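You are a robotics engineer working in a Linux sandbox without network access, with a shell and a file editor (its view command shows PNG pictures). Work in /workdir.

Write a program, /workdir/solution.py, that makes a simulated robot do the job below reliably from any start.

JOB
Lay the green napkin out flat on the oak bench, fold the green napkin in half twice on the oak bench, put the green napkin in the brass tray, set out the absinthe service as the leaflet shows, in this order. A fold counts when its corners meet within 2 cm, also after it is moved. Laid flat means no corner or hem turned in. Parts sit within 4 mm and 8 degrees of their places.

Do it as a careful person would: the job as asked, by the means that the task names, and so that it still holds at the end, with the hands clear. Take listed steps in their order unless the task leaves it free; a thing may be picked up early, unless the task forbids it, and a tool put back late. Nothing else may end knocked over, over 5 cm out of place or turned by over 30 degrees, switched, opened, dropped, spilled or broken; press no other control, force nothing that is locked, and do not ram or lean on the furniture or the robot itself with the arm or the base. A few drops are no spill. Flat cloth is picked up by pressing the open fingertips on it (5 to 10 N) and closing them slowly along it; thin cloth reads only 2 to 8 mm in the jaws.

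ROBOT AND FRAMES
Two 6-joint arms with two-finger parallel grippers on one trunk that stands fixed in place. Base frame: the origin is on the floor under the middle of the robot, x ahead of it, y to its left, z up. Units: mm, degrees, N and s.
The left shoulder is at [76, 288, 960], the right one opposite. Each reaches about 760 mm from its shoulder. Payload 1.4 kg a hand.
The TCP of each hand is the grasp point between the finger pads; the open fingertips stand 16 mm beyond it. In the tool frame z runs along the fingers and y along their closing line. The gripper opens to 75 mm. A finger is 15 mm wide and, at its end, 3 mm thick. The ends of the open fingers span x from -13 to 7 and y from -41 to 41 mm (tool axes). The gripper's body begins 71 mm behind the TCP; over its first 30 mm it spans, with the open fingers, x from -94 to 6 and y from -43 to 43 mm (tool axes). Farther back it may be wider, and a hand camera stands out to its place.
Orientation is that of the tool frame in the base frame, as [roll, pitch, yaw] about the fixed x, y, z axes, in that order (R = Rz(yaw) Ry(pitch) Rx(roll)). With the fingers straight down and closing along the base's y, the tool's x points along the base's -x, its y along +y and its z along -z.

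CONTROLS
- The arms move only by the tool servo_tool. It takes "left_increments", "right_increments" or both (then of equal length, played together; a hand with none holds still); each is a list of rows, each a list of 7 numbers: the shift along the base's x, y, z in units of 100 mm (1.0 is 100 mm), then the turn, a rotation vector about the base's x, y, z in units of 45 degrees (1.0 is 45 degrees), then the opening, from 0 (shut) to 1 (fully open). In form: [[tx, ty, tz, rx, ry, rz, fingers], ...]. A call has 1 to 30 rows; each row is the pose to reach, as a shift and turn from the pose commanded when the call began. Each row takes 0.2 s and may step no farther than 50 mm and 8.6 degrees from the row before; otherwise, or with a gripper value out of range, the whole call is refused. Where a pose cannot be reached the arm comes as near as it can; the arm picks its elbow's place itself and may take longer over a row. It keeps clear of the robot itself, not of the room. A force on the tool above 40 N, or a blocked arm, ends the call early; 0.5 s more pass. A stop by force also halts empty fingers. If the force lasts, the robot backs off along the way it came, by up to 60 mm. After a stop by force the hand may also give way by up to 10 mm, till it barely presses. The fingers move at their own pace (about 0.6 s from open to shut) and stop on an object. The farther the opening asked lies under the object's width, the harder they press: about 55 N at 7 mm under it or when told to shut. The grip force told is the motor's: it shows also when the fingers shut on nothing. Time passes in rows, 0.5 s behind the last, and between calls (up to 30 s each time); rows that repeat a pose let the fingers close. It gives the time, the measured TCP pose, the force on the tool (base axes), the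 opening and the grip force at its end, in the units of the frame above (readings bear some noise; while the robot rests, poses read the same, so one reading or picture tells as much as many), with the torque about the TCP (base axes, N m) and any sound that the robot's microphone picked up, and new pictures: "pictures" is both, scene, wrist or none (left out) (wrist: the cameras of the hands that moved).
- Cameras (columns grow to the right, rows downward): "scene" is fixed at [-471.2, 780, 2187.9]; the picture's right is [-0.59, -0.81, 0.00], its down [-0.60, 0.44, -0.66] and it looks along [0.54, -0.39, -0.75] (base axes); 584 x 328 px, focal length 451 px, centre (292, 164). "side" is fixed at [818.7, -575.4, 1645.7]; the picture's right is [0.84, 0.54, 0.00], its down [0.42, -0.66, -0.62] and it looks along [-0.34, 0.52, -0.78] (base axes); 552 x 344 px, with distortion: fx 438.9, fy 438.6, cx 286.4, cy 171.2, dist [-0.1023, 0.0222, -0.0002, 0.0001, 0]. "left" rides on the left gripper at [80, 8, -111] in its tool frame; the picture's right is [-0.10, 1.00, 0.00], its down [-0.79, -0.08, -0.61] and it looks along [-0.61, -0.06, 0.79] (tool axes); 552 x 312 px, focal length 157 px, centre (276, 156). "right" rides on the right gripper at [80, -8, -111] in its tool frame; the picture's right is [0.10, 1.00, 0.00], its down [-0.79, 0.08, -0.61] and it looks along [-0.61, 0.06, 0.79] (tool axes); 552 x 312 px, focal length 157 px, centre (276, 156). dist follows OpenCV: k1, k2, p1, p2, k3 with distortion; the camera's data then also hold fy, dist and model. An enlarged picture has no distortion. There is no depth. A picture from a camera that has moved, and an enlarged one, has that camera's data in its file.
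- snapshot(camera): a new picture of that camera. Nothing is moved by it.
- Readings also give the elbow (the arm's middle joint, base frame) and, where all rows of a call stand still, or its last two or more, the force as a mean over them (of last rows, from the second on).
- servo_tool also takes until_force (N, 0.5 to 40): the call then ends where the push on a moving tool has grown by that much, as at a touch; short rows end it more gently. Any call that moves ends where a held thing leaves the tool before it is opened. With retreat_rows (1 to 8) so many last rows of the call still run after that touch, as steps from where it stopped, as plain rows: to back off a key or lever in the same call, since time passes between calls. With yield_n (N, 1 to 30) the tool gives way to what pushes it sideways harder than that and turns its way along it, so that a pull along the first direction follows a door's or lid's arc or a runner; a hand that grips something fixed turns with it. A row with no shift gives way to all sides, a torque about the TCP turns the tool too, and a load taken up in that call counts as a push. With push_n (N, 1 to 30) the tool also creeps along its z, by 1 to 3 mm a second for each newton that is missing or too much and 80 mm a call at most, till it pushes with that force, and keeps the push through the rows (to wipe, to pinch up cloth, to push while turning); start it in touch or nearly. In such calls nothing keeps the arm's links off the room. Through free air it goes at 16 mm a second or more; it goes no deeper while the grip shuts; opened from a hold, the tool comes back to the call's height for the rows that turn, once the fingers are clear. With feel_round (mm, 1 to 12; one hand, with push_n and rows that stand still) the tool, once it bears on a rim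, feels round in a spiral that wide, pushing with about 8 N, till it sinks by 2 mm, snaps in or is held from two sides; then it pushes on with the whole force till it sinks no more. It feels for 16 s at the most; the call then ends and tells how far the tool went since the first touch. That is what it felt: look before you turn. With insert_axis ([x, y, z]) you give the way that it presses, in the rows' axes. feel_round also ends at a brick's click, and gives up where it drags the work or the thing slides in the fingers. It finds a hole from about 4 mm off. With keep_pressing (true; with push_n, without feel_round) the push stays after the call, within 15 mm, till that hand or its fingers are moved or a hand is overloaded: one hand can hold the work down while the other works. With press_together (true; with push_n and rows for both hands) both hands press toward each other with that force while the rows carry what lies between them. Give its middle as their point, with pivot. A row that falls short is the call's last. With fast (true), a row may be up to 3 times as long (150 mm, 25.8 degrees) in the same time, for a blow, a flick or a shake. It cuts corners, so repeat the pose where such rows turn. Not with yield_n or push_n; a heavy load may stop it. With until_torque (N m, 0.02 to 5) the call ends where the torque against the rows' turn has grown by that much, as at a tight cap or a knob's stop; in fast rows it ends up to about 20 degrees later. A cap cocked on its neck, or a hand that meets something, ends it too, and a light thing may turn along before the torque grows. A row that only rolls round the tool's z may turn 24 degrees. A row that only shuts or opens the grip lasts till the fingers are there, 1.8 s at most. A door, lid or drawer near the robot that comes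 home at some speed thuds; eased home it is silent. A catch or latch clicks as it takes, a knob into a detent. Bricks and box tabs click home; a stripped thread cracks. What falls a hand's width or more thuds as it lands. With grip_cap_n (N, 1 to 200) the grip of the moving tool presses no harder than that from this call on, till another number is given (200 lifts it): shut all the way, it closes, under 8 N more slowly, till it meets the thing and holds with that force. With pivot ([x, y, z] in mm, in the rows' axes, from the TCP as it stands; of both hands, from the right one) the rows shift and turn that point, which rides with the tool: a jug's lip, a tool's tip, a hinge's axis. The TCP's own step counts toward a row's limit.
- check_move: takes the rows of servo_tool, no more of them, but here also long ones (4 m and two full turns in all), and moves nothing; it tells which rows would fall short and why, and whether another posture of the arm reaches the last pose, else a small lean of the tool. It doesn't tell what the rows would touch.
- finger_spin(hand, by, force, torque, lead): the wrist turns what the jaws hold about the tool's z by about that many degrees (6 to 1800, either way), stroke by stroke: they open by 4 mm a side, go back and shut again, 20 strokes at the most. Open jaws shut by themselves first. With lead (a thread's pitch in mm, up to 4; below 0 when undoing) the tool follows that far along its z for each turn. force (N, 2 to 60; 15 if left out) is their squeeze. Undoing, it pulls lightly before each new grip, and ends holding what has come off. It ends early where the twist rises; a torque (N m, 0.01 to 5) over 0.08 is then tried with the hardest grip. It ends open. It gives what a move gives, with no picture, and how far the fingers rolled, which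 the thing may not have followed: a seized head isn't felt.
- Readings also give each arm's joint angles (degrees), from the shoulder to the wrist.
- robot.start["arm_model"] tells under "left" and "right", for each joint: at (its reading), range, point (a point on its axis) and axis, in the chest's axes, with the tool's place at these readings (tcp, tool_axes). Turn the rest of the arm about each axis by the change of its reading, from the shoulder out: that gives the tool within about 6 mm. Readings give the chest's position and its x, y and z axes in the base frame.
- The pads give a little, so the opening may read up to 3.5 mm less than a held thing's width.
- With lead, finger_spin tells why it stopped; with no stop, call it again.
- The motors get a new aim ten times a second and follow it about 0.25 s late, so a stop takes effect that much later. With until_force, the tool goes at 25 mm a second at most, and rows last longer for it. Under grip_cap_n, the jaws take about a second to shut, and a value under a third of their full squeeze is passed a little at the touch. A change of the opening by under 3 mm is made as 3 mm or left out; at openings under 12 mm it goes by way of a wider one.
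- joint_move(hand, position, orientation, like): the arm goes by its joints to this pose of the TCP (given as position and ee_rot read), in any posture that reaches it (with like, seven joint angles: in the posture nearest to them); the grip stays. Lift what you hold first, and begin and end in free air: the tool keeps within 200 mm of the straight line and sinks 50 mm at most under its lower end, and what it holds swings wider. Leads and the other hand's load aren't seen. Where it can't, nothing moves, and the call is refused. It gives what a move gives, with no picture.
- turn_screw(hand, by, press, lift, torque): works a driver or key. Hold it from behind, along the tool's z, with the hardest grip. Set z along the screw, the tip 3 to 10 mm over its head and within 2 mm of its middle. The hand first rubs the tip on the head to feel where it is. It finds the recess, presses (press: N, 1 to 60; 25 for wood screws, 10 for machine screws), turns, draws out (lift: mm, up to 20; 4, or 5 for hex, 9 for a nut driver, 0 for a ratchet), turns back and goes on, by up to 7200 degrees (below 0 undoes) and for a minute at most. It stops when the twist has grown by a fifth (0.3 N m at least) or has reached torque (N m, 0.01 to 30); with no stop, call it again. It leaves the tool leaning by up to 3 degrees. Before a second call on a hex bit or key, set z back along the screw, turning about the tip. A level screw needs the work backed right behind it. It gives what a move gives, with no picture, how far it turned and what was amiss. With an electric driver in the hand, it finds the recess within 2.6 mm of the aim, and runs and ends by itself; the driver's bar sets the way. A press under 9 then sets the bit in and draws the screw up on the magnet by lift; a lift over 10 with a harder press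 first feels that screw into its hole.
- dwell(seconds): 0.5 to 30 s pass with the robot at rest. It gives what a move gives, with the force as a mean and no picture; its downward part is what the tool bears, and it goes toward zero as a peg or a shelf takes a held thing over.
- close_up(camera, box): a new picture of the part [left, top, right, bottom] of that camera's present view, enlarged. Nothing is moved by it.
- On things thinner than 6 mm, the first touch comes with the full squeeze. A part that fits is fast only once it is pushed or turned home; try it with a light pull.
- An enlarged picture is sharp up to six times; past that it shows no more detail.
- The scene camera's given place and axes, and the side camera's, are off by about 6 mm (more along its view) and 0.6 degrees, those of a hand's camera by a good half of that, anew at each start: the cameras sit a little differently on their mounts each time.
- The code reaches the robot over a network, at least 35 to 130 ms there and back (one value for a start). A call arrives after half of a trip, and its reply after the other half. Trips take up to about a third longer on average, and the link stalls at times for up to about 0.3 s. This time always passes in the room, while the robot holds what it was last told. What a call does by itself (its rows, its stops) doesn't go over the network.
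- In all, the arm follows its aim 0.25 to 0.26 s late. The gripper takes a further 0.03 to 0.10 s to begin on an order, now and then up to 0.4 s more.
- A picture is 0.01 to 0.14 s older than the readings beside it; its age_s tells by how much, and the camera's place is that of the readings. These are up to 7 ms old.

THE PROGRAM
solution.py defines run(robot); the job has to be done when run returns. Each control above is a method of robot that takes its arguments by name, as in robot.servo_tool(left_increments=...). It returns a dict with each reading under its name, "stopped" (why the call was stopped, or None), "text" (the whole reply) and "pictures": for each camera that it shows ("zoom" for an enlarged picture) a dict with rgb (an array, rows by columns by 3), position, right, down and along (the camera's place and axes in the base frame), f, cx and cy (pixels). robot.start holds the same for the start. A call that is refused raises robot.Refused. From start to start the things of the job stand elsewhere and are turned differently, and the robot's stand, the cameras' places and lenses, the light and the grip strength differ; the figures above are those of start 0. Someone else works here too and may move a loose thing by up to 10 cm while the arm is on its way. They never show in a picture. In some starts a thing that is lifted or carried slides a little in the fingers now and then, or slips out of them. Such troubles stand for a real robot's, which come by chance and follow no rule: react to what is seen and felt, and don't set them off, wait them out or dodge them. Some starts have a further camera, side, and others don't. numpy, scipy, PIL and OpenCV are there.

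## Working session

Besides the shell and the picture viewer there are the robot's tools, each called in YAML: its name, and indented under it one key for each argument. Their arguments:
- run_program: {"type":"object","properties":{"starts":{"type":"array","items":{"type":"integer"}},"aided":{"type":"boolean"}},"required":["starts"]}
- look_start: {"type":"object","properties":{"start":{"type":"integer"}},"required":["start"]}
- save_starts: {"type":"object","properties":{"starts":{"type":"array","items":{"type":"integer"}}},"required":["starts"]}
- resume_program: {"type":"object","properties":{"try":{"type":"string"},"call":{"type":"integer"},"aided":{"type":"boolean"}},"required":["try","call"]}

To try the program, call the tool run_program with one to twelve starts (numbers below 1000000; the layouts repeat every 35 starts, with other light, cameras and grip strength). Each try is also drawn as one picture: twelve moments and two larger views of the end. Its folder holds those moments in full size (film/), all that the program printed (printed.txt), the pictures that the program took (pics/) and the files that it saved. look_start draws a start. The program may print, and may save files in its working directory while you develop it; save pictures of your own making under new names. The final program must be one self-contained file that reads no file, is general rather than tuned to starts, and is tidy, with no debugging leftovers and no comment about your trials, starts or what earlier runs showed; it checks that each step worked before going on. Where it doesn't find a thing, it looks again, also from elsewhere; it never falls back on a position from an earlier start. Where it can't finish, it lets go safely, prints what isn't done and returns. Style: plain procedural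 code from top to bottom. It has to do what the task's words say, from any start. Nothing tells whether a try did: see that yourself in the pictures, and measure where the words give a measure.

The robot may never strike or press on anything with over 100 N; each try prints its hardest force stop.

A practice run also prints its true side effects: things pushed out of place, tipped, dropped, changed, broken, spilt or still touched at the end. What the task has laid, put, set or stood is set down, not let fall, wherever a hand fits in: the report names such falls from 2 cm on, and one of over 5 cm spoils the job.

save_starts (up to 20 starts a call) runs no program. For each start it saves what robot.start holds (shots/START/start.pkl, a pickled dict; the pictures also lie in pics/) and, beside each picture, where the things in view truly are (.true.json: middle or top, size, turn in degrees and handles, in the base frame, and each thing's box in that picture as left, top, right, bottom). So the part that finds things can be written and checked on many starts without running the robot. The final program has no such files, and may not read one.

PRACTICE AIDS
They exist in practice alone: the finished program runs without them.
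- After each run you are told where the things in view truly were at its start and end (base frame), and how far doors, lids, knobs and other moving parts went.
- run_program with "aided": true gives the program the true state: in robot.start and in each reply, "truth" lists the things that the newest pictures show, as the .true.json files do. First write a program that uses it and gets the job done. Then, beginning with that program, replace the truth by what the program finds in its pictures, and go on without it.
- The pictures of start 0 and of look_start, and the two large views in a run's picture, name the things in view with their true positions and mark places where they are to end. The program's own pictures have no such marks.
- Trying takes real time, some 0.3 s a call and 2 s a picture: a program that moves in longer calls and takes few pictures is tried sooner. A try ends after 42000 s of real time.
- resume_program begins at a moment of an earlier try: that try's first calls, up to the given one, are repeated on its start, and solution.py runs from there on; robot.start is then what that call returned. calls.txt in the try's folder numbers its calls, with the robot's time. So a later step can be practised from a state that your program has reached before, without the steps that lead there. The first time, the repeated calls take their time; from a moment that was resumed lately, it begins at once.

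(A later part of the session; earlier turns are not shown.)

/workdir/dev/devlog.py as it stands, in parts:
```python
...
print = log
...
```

View /workdir/view/z.png

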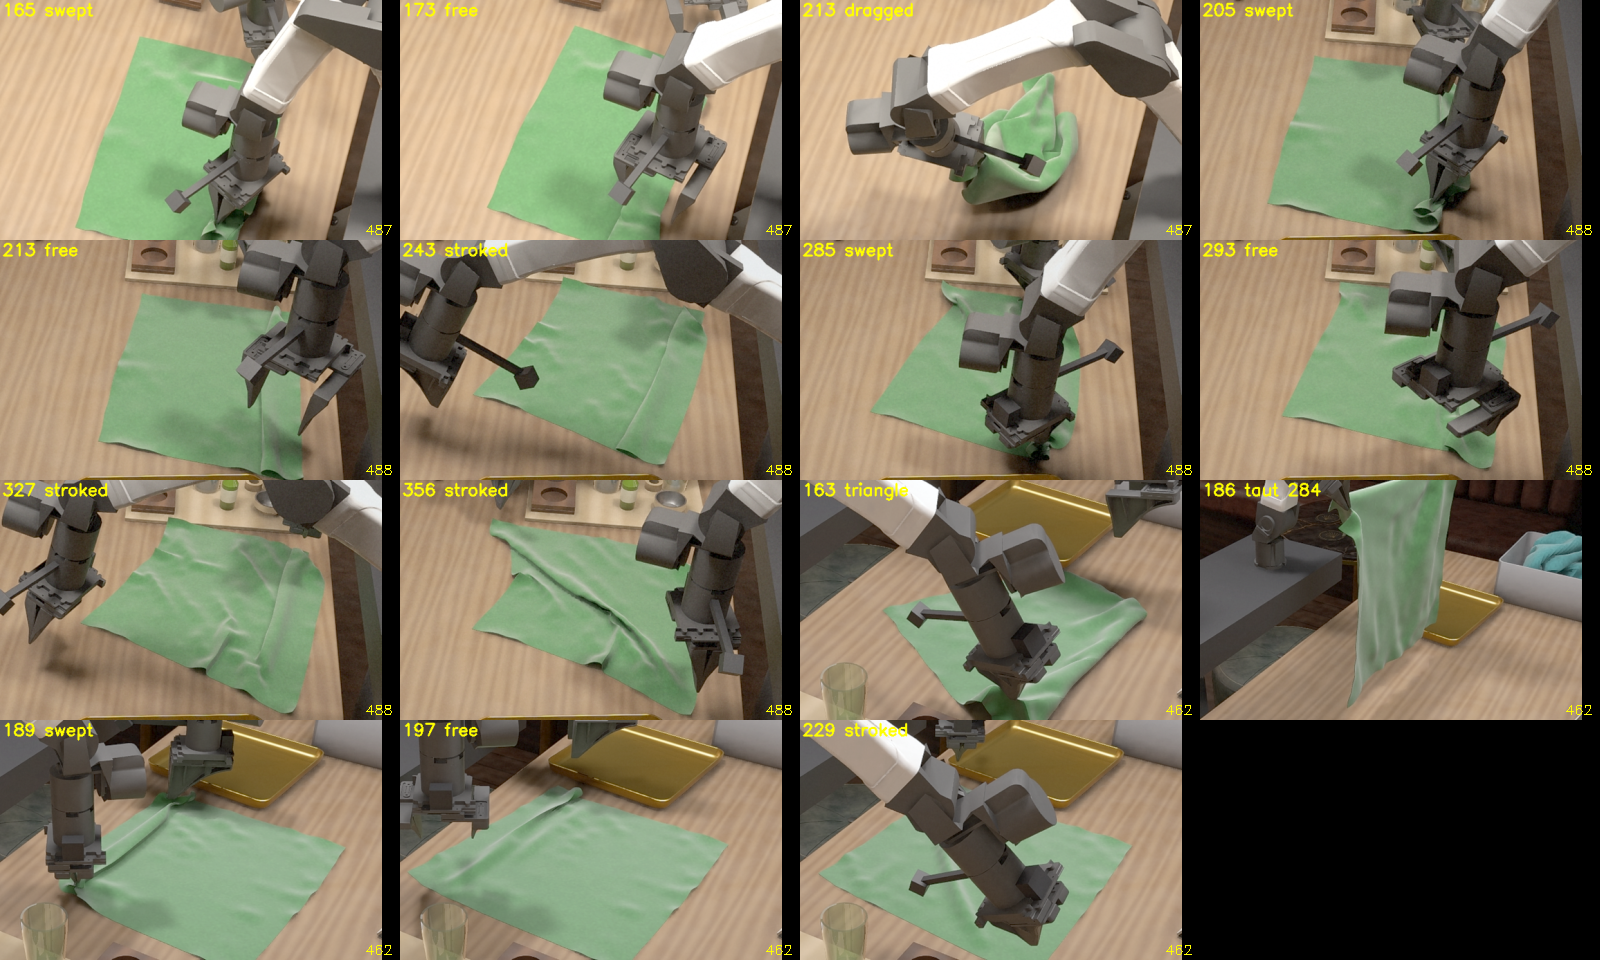

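```bash
cd /workdir/dev; cp -r src src_old17; python3 - <<'E'
from sub import *
f='30_cloth'
import glob
print(open('sub.py').read())
E
cat src/35_fold.py src/60_run.py
```

```text
def sub(f,a,b,n=1):
    f='/workdir/dev/'+('src/' if f[0].isdigit() else '')+f+('' if f.endswith('.py') else '.py'); s=open(f).read(); assert a in s,(f,a); open(f,'w').write(s.replace(a,b) if n==0 else s.replace(a,b,n))
def fun(f,name,new):
    """replace a top-level function"""
    import re
    f='/workdir/dev/'+('src/' if f[0].isdigit() else '')+f+('' if f.endswith('.py') else '.py'); s=open(f).read(); m=re.search(r'^def '+name+r'\(.*?(?=\n\n\n|\n*\Z)',s,re.S|re.M); assert m,name
    open(f,'w').write(s[:m.start()]+new.strip('\n')+s[m.end():] if new else s[:m.start()]+s[m.end():].lstrip('\n'))



# ---------------------------------------------------------------- folding

def crease_ends(corners, inside):
    """The spots for both hands, a little inside the middles of the napkin's left and right hems."""
    middles = (corners + np.roll(corners, 1, 0)) / 2
    first = np.argmax(middles[:, 1])
    way = unit(middles[first] - middles[first - 2])
    return {"left": middles[first] - inside * way, "right": middles[first - 2] + inside * way}


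def hem_distances(hand, spot, across):
    """How far this hand's camera shows the far hem, the near hem and its own side's hem to be from a spot at the crease's end."""
    view, inward, asides = look(hand), -SIDE[hand] * across, np.arange(40, 130, 4)
    ends = [edge_distance(view, spot, way * np.cross(across, Z), -way * SIDE[hand] * asides, 100, 240) for way in (1, -1)]
    log('   hems', hand, np.round(ends, 1))  #dev
    return *ends, edge_distance(view, spot, -inward, np.r_[-asides, asides], -25, 50)


def off_middle(hand, across, advance=0):
    """How far the fingertips have to go ahead to stand so far beyond the middle between the near hem and the far hem."""
    far, near, _ = hem_distances(hand, fingertips(hand), across)
    return np.nan_to_num((far - near) / 2 + advance)


def take_crease(corners):
    """Pinches the flat napkin at both ends of its middle line. Tells whether both halves hang evenly from the hands; if not, they let go again.

    A hand from which one half hangs longer aims farther towards that half from then on.
    """
    inside = 16
    spots = crease_ends(corners, inside)
    across = unit(spots["left"] - spots["right"])
    ahead = np.cross(across, Z)
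    axes = {hand: min((pointing(heading(across), lean) for lean in range(-30, 31, 6)),
                      key=lambda axes: strain(hand, at_height(spot + 8 * SIDE[hand] * across, BENCH + 12), axes, alone=True) + 100 * (1 + axes[2, 2]))
            for hand, spot in spots.items()}
    travel({hand: (at_height(spots[hand], BENCH + 85), axes[hand]) for hand in SIDE}, grip=50)
    t0 = nap('before')  #dev
    for hand, side in SIDE.items():
        far, near, edge = hem_distances(hand, spots[hand], across)
        if np.isnan(far + near + edge):
            return False
        spots[hand] = spots[hand] + ((far - near) / 2 + ARM[hand]["advance"]) * ahead + (edge - inside) * side * across
    astray = list(SIDE)
    for last in (False, False, False, True):
        set_down({hand: (touching(spots[hand], axes[hand], 50), axes[hand]) for hand in astray}, 4, 2.5)
        errors = {hand: off_middle(hand, across, ARM[hand]["advance"]) for hand in astray}
        say('set', *[h[0] + str(int(2 * (e - ARM[h]['advance']))) for h, e in errors.items()], end=' ')  #dev
        astray = [hand for hand, error in errors.items() if abs(error) > 2.3]
        if last or not astray:
            break
        spots.update({hand: fingertips(hand) + errors[hand] * ahead for hand in astray})
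        ease_off(astray, 12)
    work_fingers({hand: 0 * Z for hand in SIDE}, 15)
    grip_ruck(SIDE)
    log('   moved', ((nap('pinched') - t0) @ ahead).round(), [ARM[h]['opening'] for h in SIDE])  #dev
    raise_by(SIDE, 15, free=False)
    errors = {hand: off_middle(hand, across) for hand in SIDE}
    say('tent', [int(2 * e) for e in errors.values()], end=' '); mark('pinched')  #dev
    uneven = [hand for hand in SIDE if abs(errors[hand]) > 6]
    if all(map(holds, SIDE)) and not uneven:
        return True
    for hand in uneven:
        ARM[hand]["advance"] += 4 * np.sign(errors[hand])
    raise_by(SIDE, -20, 10, free=False)
    open_on_bench({hand: 0 * Z for hand in SIDE}, 70)
    return False


def trailing(crease, tilt):
    """Tool axes that close across a crease of this heading, their tips tilted towards its right."""
    return turn(-tilt * along(crease)) @ pointing(crease)


def lay_over():
    """The first fold: lifts the napkin by its middle line and lays both halves down together, their hems to the far side.

    The hems meet the bench at a very shallow slope, so that even curled corners are swept out.
    """
    half = span() / 2
    lifted = {hand: (at_height(ARM[hand]["aim"][0], BENCH + 212), ARM[hand]["aim"][1]) for hand in SIDE}
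    steps = (635, 192, 10), (630, 178, 10), (470, 149, 10), (400, 90, 20), (338, 20, 30), (323, 12, 30)
    stops = [lifted] + [{hand: (np.array([x, JOB["lane"] + 15 + side * half, BENCH + 16 + height]), trailing(90, tilt)) for hand, side in SIDE.items()}
                        for x, height, tilt in steps]
    carry(stops[:2], 20); stops = stops[2:]; t = nap('hung'); log('   hang', 167, [(fingertips(h)[2] - t[length(t - fingertips(h)) < 250, 2]).round() for h in SIDE])  #dev
    carry(stops, 20)


def leave_crease(hand):
    shift({hand: 6 * Z}, grip=46, free=False)
    shift({hand: 35 * Z - 40 * X}, 12, free=False)
    raise_by([hand], 80)


def mismatch(middle):
    """By what angle round the middle the upper corners are short of the lower ones, and how much farther out they are; None if they can't be told apart."""
    shape = outline(inspect("right", square_round(middle + (190, -160, 0), 100), 2, 20, 290))
    if shape is None:
        return None
    upper, lower = (at_height(farthest(shape[0], way) - middle, 0) for way in (-12, -74))
    say('mis', round(heading(upper) - heading(lower), 1), round(length(upper) - length(lower)), end='; '); log('   tips', (upper + middle)[:2], (lower + middle)[:2]); show('left', 'roll'); nap('rolling')  #dev
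    return (heading(upper) - heading(lower) - 2.1, length(upper) - length(lower)) if 15 < length(upper - lower) < 130 else None


def roll_over():
    """The second fold: the left hand swings its end of the crease low round the middle, till the corners that trail after it meet the others.

    Tells whether the hand kept its hold.
    """
    start, end = ARM["left"]["aim"][0], ARM["right"]["aim"][0]
    middle = (start + end) / 2 - 2 * X
    first, angle, radius = heading(start - middle), 165, length(end - middle) + 8

    def stop(angle, height, radius):
        return {"left": (middle + np.sqrt(radius ** 2 - height ** 2) * along(first - angle) + height * Z, trailing(90 - angle, np.interp(angle, [0, 45], [30, -35])))}

    stops = [stop(now, np.interp(now, [0, 25, 135, angle], [0, 40, 40, 16]), np.interp(now, [0, angle], [length(start - middle), radius]))
             for now in np.linspace(0, angle, 17)[1:]]
    carry(stops[:6], 15)
    leave_crease("right")
    stand_back("right")
    carry(stops[6:], 15)
    mark('rolling')  #dev
    short = 183 - angle
    for spare in (6.5, 0):
        short, out = mismatch(middle) or (short, 0)
        change = np.clip(-1.2 * out, -18, 18) * (abs(out) > 3)
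        swing = short - spare - 0.15 * change
        carry([stop(angle + share * swing, 14 + up, radius + share ** 0.3 * change) for share, up in ((0.5, 6 + abs(change)), (1, 0))], 8)
        angle, radius, short = angle + swing, radius + change, spare
    carry([stop(angle, 6, radius)], 8)
    held = holds("left")
    stand_back("right")
    show('left', 'rolled'); mark('rolled')  #dev
    leave_crease("left")
    return held


def is_quarter(shape):
    """Tells whether this outline is that of the napkin folded twice with its corners together."""
    corners = bounding_corners(shape)
    sides, short = length(corners - np.roll(corners, 1, 0))[:2], cdist(corners, shape[0]).min(1)
    log('   quarter?', sides.round(), short.round(), round(area(shape[0]) / sides.prod(), 3)); say('box', sides.astype(int), int(short.max()), end='; ')  #dev
    return sides.min() > NAPKIN / 2 - 9 and sides.max() < NAPKIN / 2 + 18 and short.max() < 18


def fold_twice(shape):
    """Folds the flat napkin in half twice. Returns its outline then."""
    if take_crease(four_corners(shape)):
        lay_over()
        t = spy('strip'); say('strip', length(t - np.roll(t, 1, 0)).astype(int), end='; '); mark('strip')  #dev
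        if all(map(holds, SIDE)) and roll_over():
            say('fold', spread(spy('quarter', (400, JOB['lane'] - 60, 750), 180)), end='; '); mark('quarter')  #dev
            return find_napkin(np.array([402, JOB["lane"] - 78, BENCH]), 130)
        set_fingers(list(SIDE), 60)
        raise_by(SIDE, 60)
    return find_napkin(np.array([420, JOB["lane"], BENCH]), 220)


def fold_napkin(heap):
    """Lays the napkin, which lies round there, out flat and folds it, anew if its corners do not meet. Returns its outline."""
    shape, first = find_napkin(heap, 160), None
    for _ in range(4):
        if _ and area(shape[0]) < 0.56 * NAPKIN ** 2 and not JOB.get('refold'): return shape  #dev
        shape = spread_napkin(shape, first)
        JOB['shape'] = shape; mark('flat'); say('FLAT', end='; ')  #dev
        shape = fold_twice(shape)
        if is_quarter(shape):
            return shape
        first = napkin_ends(shape)[1] if area(shape[0]) < 0.56 * NAPKIN ** 2 else None
    raise Unfinished("the napkin's corners do not meet")


# ---------------------------------------------------------------- the tray

def see_tray(near):
    """The tray's middle and heading, seen by the left hand from over this place, or from elsewhere."""
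    for middle, half in ((near, 190), (near, 280), (np.array([400, 420, BENCH]), 330)):
        middle, yaw, score = find_tray(inspect("left", square_round(middle, half), 2, 18, 2.1 * half))
        log('   tray', middle.round(), yaw, round(score, 2))  #dev
        if score > 0.3:
            return middle, yaw
    raise Unfinished("the tray is not to be seen")


def rim_posts(middle, yaw):
    edge = np.linspace(-1, 1, 8)
    return [(*(middle + 120 * (i * along(yaw) + j * along(yaw + 90)))[:2], 8, TRAY_RIM) for i in edge for j in edge if max(abs(i), abs(j)) == 1]


def slide_tray(goal):
    """Draws the tray along the bench to the goal, with the shut fingers hooked behind its wall."""
    for margin in (20, 20, 25, 30, 40, None):
        middle, yaw = JOB["tray"]
        way = (goal - middle) * [1, 1, 0]
        if length(way) < (margin or 45):
            return
        if not margin:
            raise Unfinished("the tray does not slide")
        normal = along(yaw + 90 * round((heading(way) - yaw) / 90))
        wall = at_height(middle, 765) + 113 * normal + np.cross(Z, normal) * np.clip(113 * np.cross(normal, way)[2] / (normal @ way), -90, 90)
        axes = min((pointing(heading(normal) + spin, lean) for spin in (90, -90) for lean in (0, -12, 12, -24, 24)),
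                   key=lambda axes: sum(strain("left", spot, axes) for spot in (wall, wall + way)) + 100 * (1 + axes[2, 2]))
        travel({"left": (wall - 13 * normal + 90 * Z, axes)}, grip=0)
        raise_by(["left"], -90, 20)
        move("left", wall + way + 9 * unit(way), step=12, free=False)
        show('left', 'slid')  #dev
        shift({"left": 8 * Z - 12 * unit(way)}, 10, free=False)
        raise_by(["left"], 90)
        JOB["tray"] = see_tray(goal)


def parking_place(middle, yaw):
    """Where the tray is out of the lane and clear of the other things."""
    y = max(middle[1], JOB["lane"] + 228 + 120 * abs(along(yaw)).sum())
    posts = np.array(JOB["posts"])
    for x in np.arange(max(middle[0], JOB["front"] + 170), max(JOB["front"] + 110, 320), -10):
        if (cdist(np.array(rim_posts(np.array([x, y, 0]), yaw))[:, :2], posts[:, :2]) - posts[:, 2]).min() > 15:
            break
    return np.array([x, y, TRAY_RIM])


def take_closed_corner(tip, inward):
    """Pins the folded napkin inside its closed corner with one finger and sweeps the corner up against it with the other."""
    width = 50
    spot = tip + (35 - width / 2) * along(inward)
    axes = turn(4 * along(inward - 90)) @ stances({"left": (spot, [inward], JOB["tray"][0], -20)})[0]["left"]
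    pose = touching(spot, axes, 0) + 2 * Z, axes
    travel({"left": (pose[0] + 80 * Z, axes)}, grip=width)
    set_down({"left": pose}, 4, 3)
    work_fingers({"left": (width - 15) / 2 * along(inward)}, 15)
    raise_by(["left"], 0.5, push=-2 * Z, free=False)
    set_fingers("left", 0, grip_cap_n=6)
    say('bite', ARM['left']['opening'], end='/'); jaws(['left'], 'bite')  #dev
    grip_ruck(["left"])
    say(ARM['left']['opening'], end=' ')  #dev
    return holds("left")


def trailed(path, bearing):
    """The headings that the towed napkin's diagonal takes at the points of this path."""
    bearings = []
    for step in np.diff(path, axis=0):
        bearing += np.degrees(np.sin(np.radians(heading(step) - bearing)) * length(step) / 140)
        bearings.append(bearing)
    return np.array(bearings)


def tow(bearing, middle, yaw):
    """Draws the folded napkin, low and by the corner that the left hand holds, over the rim and square into the tray."""
    place, axes = ARM["left"]["aim"]
    arrival = 103 + wrap(yaw + 45 - 103, 90)
    start, end = at_height(place, 0), at_height(middle, 0) + 103 * along(arrival + 5)
    shares = np.linspace(0, 1, 25)[:, None]
    paths = [(1 - shares) ** 2 * start + 2 * shares * (1 - shares) * (end - arm * length(end - start) * along(arrival + lead)) + shares ** 2 * end
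             for lead in range(-60, 61) for arm in [np.interp(lead, [25, 60], [0.5, 0.95])]]
    path = min(paths, key=lambda path: abs(trailed(path, bearing)[-1] + 6 - arrival))
    heights = np.interp(np.arange(1, 25), [0, 3, 20, 24], [16, 45, 45, 18])
    log('   tow', arrival, trailed(path, bearing)[::4].round(), path[::4, :2].round().tolist())  #dev
    carry([{"left": (at_height(point, BENCH + 16 + height), turn((now - bearing) * Z) @ axes)}
           for point, height, now in zip(path[1:], heights, trailed(path, bearing))][2::3], 14)
    return arrival


def tuck_in(corners, middle, yaw):
    """Presses the shut fingers on that corner of the folded napkin which lies farthest out of the tray, and draws it in."""
    sides = along(np.array([yaw, yaw + 90]))
    offsets = (corners - middle) @ sides.T
    offset = offsets[abs(offsets).max(1).argmax()]
    spot = next(spot for spot in np.linspace(offset, offsets.mean(0), 20)[4:] if abs(spot).max() < 95)
    spot, way = at_height(middle, BENCH) + spot @ sides, (np.sign(offset) * NAPKIN / 4 - offset) @ sides
    axes = dragging("left", [spot, spot + way])[0]
    travel({"left": (touching(spot, axes, 0) + 70 * Z, axes)}, grip=0)
    raise_by(["left"], -58, 15, free=False)
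    raise_by(["left"], -6, push=-3 * Z, free=False)
    shift({"left": 0.85 * way}, 7, free=False)
    ease_off(["left"], 70)


def put_in_tray(shape):
    """Takes the folded napkin into the tray and sees that it lies inside it."""
    bearing = 135
    stand_back("right")
    for _ in range(5):
        JOB["tray"] = middle, yaw = see_tray(JOB["tray"][0])
        corners = four_corners(shape)
        near, reach = corners.mean(0), abs((shape[0] - middle) @ along(np.array([yaw, yaw + 90])).T).max()
        log('   in tray?', round(reach)); is_quarter(shape) if _ else None  #dev
        if reach < TRAY[0] / 2:
            return
        if length(near - middle) < 75:
            tuck_in(corners, middle, yaw)
        else:
            tip = corners[np.argmax(corners @ along(bearing))]
            bearing = heading(tip - near)
            if take_closed_corner(tip, bearing + 180):
                mark('took')  #dev
                bearing = tow(bearing, middle, yaw)
            set_fingers("left", 40)
            shift({"left": 25 * Z + 10 * along(bearing)}, 12, free=False)
            raise_by(["left"], 90)
            near = fingertips("left") - 110 * along(bearing)
        say('tow', spread(spy('tray', middle, 180)), end='; '); mark('towed')  #dev
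        shape = outline(inspect("left", square_round(near, 170), 2, 20, 380)) or find_napkin(np.array([400, JOB["lane"] + 100, BENCH]), 260)
    raise Unfinished("the napkin is not wholly in the tray")


# ---------------------------------------------------------------- the job

def get_bearings():
    """Calibrates the arms and notes where the things on the bench are."""
    views = calibrate()
    learn_bench(views)
    for v, w in zip(views, VIEWS): w['play'] = v['play']  #dev
    heap, own = outline(views, high=(800, 500)), [view for view in views if view["hand"] == "right"]
    JOB.update(front=front_edge(views), others=pale_posts(views), things={}, seated=[], blocked=[], tray=find_tray(views)[:2],
               heap=heap[0].mean(0) if heap else at_height(SHOULDER["left"] + 350 * X, BENCH))
    note("board", find_board(own)[0])
    stand_back("left")
    take_stock(own)


def make_room():
    """Chooses the lane in which the napkin is handled and slides the tray out of it."""
    JOB["lane"] = max(JOB["things"]["board"][0][1] + 373, JOB["things"]["plank"][0][1] + 355)
    stand_back(*SIDE)
    JOB["home"] = JOB["tray"] = see_tray(JOB["tray"][0])
    slide_tray(parking_place(*JOB["home"]))


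def stow_napkin():
    make_room()
    mark('parked')  #dev
    put_in_tray(fold_napkin(JOB["heap"]))


def return_tray():
    if "home" in JOB:
        JOB["tray"] = see_tray(JOB["tray"][0])
        slide_tray(JOB["home"][0])


def set_out_service():
    for name in SEATS:
        set_out(name)


def withdraw():
    """Lowers whatever is still held till it is borne, lets go of it and takes the hands out of the way."""
    for hand, arm in ARM.items():
        if arm["opening"] > 0.5 and JOB["reply"][hand + "_gripper_force"] > 1.5:
            raise_by([hand], min(-1, BENCH + 30 - arm["aim"][0][2]), 10, free=False, until_force=12)
            set_fingers(hand, min(FULL_OPENING, arm["opening"] + 20))
        raise_by([hand], max(1, HIGH - arm["aim"][0][2]), grip_cap_n=200)
    stand_back(*SIDE)


def attempt(step, what):
    """Takes a step of the job and says so if it fails. Tells whether it is done."""
    try:
        step()
        return True
    except (Unfinished, JOB["robot"].Refused) as trouble:
        print(f"Not done: {what} ({trouble}).")
        return False


def run(robot):
    wake(robot)
    if not attempt(get_bearings, "the whole job"):
        return
    for step, what in ((clear_bench, "clearing the bench"), (stow_napkin, "spreading, folding and putting away the napkin"),
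                       (return_tray, "sliding the tray back"), (set_out_service, "setting out the service")):
        attempt(step, what)
        attempt(withdraw, "taking the hands out of the way")
```

```bash
cd /workdir/runs; ls -d 1[01]*_* 12*_* | wc -l; grep -l "left the tool" 09*_*/dev.txt 1*_*/dev.txt 1*_*/calls.txt 2>/dev/null | while read f; do echo $f; grep -B3 "left the tool" $f | cut -c1-130 | tail -4; done | head -90; head -5 113_*1000/calls.txt
```

```text
104
099_start333/dev.txt
== plan stirrer 2 right lean 10 body->-165 cam->-165 q=[-11.  14. 116.  41.  86. -25.] right lean 10 body->-161 cam->-161 q=[ -4. 
   seen [-1.6  0.   0. ] 0.42
shut #354 t=656.2 right p=[ 361.7 -364.4  862. ] miss=[ 0.1 -0.7  0.6] r=0.4 F=[0.7, -0.4, 2.4] open=11.6 gf=31.9
!! call 355 stopped in row 6 (right hand): the held thing left the tool; the commanded pose is now the measured one []
100_start352/dev.txt
== plan bowl 13 right lean 0 body->-180 cam->90 q=[ 20.  22. 131.  27.  90. 110.] right lean 0 body->-180 cam->88 q=[ 10.  46.  57
   seen [-1.2  0.2  0. ] 0.54
shut #553 t=1191.0 right p=[ 323.4 -159.8  769.9] miss=[-1.6 -1.  -1.6] r=0.2 F=[-0.1, -0.2, 0.1] open=54.6 gf=23.6
!! call 555 stopped in row 7 (right hand): the held thing left the tool; the commanded pose is now the measured one []
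100_start365/dev.txt
== plan bowl 13 right lean 0 body->-180 cam->-90 q=[ 15.  12. 146.  22.  90. -75.] right lean 0 body->-180 cam->-91 q=[ -18.   42.
   seen [ 3.4 -0.4  0. ] 0.52
shut #1089 t=1466.4 right p=[ 275.9 -287.2  772.4] miss=[-0.6  0.2 -0.3] r=0.7 F=[0.3, -0.4, 4.1] open=54.7 gf=21.1
!! call 1091 stopped in row 5 (right hand): the held thing left the tool; the commanded pose is now the measured one []
102_start402/dev.txt
== plan bowl 14 right lean 0 body->-180 cam->90 q=[ 19.  16. 140.  23.  90. 109.] right lean 0 body->-180 cam->77 q=[ 11.  44.  60
   seen [1.  1.6 0. ] 0.49
shut #627 t=1375.5 right p=[ 291.9 -171.1  770.7] miss=[-1.1  1.3 -1.2] r=0.3 F=[0.7, -0.7, -0.6] open=55.0 gf=21.7
!! call 629 stopped in row 5 (right hand): the held thing left the tool; the commanded pose is now the measured one []
102_start404/dev.txt
== plan stopper 30 right lean 30 body->-0 cam->180 q=[ 28.  35. 126.  46.  76.  25.] right lean 30 body->-76 cam->104 q=[ 2. 39. 7
   seen [0.2 1.2 0. ] 0.69
shut #813 t=1845.5 right p=[ 178.  -169.8  776.7] miss=[-3.7 -0.3  0.2] r=0.7 F=[0.5, -1.3, 0.2] open=26.7 gf=30.7
!! call 814 stopped in row 5 (right hand): the held thing left the tool; the commanded pose is now the measured one []
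109_start426/dev.txt
   corners [([497.0, 64.0], 164, 9.3), ([436.0, 39.0], 77, 10.9), ([334.0, 143.0], -6, 14.7), ([385.0, 178.0], 166, 17.8)]
   corners [([496.0, 64.0], 164, 7.7), ([436.0, 39.0], 77, 13.1), ([334.0, 143.0], -6, 17.0), ([385.0, 178.0], 166, 20.6)]
   take 12 right lean 24 body->-157 cam->-157 q=[ 47.  61.  65.  31. 100.  23.]
!! call 496 stopped in row 30 (left hand): the held thing left the tool; the commanded pose is now the measured one []
109_start445/dev.txt
   corners [([347.0, 49.0], 92, 11.8), ([382.0, 64.0], 133, 14.0), ([300.0, 96.0], 24, 29.9)]
   corners [([348.0, 49.0], 94, 15.8), ([382.0, 64.0], 133, 16.9), ([302.0, 94.0], 26, 17.4)]
   take 3 right lean 6 body->173 cam->173 q=[51. 66. 55. 56. 95. 58.]
!! call 490 stopped in row 9 (right hand): the held thing left the tool; the commanded pose is now the measured one []
125_start458/dev.txt
   bite 0.0 False
   bite 0.0 False
   bite 0.0 False
!! call 385 stopped in row 10 (left hand): the held thing left the tool; the commanded pose is now the measured one []
126_start472/dev.txt
== park glass 128 [ 387. -289.  742.] 0 right lean 25 body->153 cam->-83 q=[ 55.  50.  88.  38. 115. -46.] right lean 70 body->-15
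   seen [1.4 2.  0. ] 0.41
shut #64 t=143.8 right p=[381.7 -17.4 769.7] miss=[ 0.2  0.4 -1.2] r=0.1 F=[-0.8, 1.8, 2.9] open=54.7 gf=32.5
!! call 66 stopped in row 7 (right hand): the held thing left the tool; the commanded pose is now the measured one []
126_start484/dev.txt
   take 0 left lean 0 body->-180 cam->-134 q=[ 18.  28. 129.  23.  90.  64.] right lean 0 body->-180 cam->-43 q=[ 43.  30. 124.  2
taut 288 #522 [[387, 192, 1085], [404, -83, 1085], [476, -139, 808], [397, 208, 781]] 0.14 1133.0
   carry cost 19.3
!! call 523 stopped in row 14 (left hand): the held thing left the tool; the commanded pose is now the measured one []
1 5.6 s servo_tool
2 5.7 s snapshot
3 5.7 s snapshot
4 8.9 s servo_tool
5 9.0 s snapshot
```

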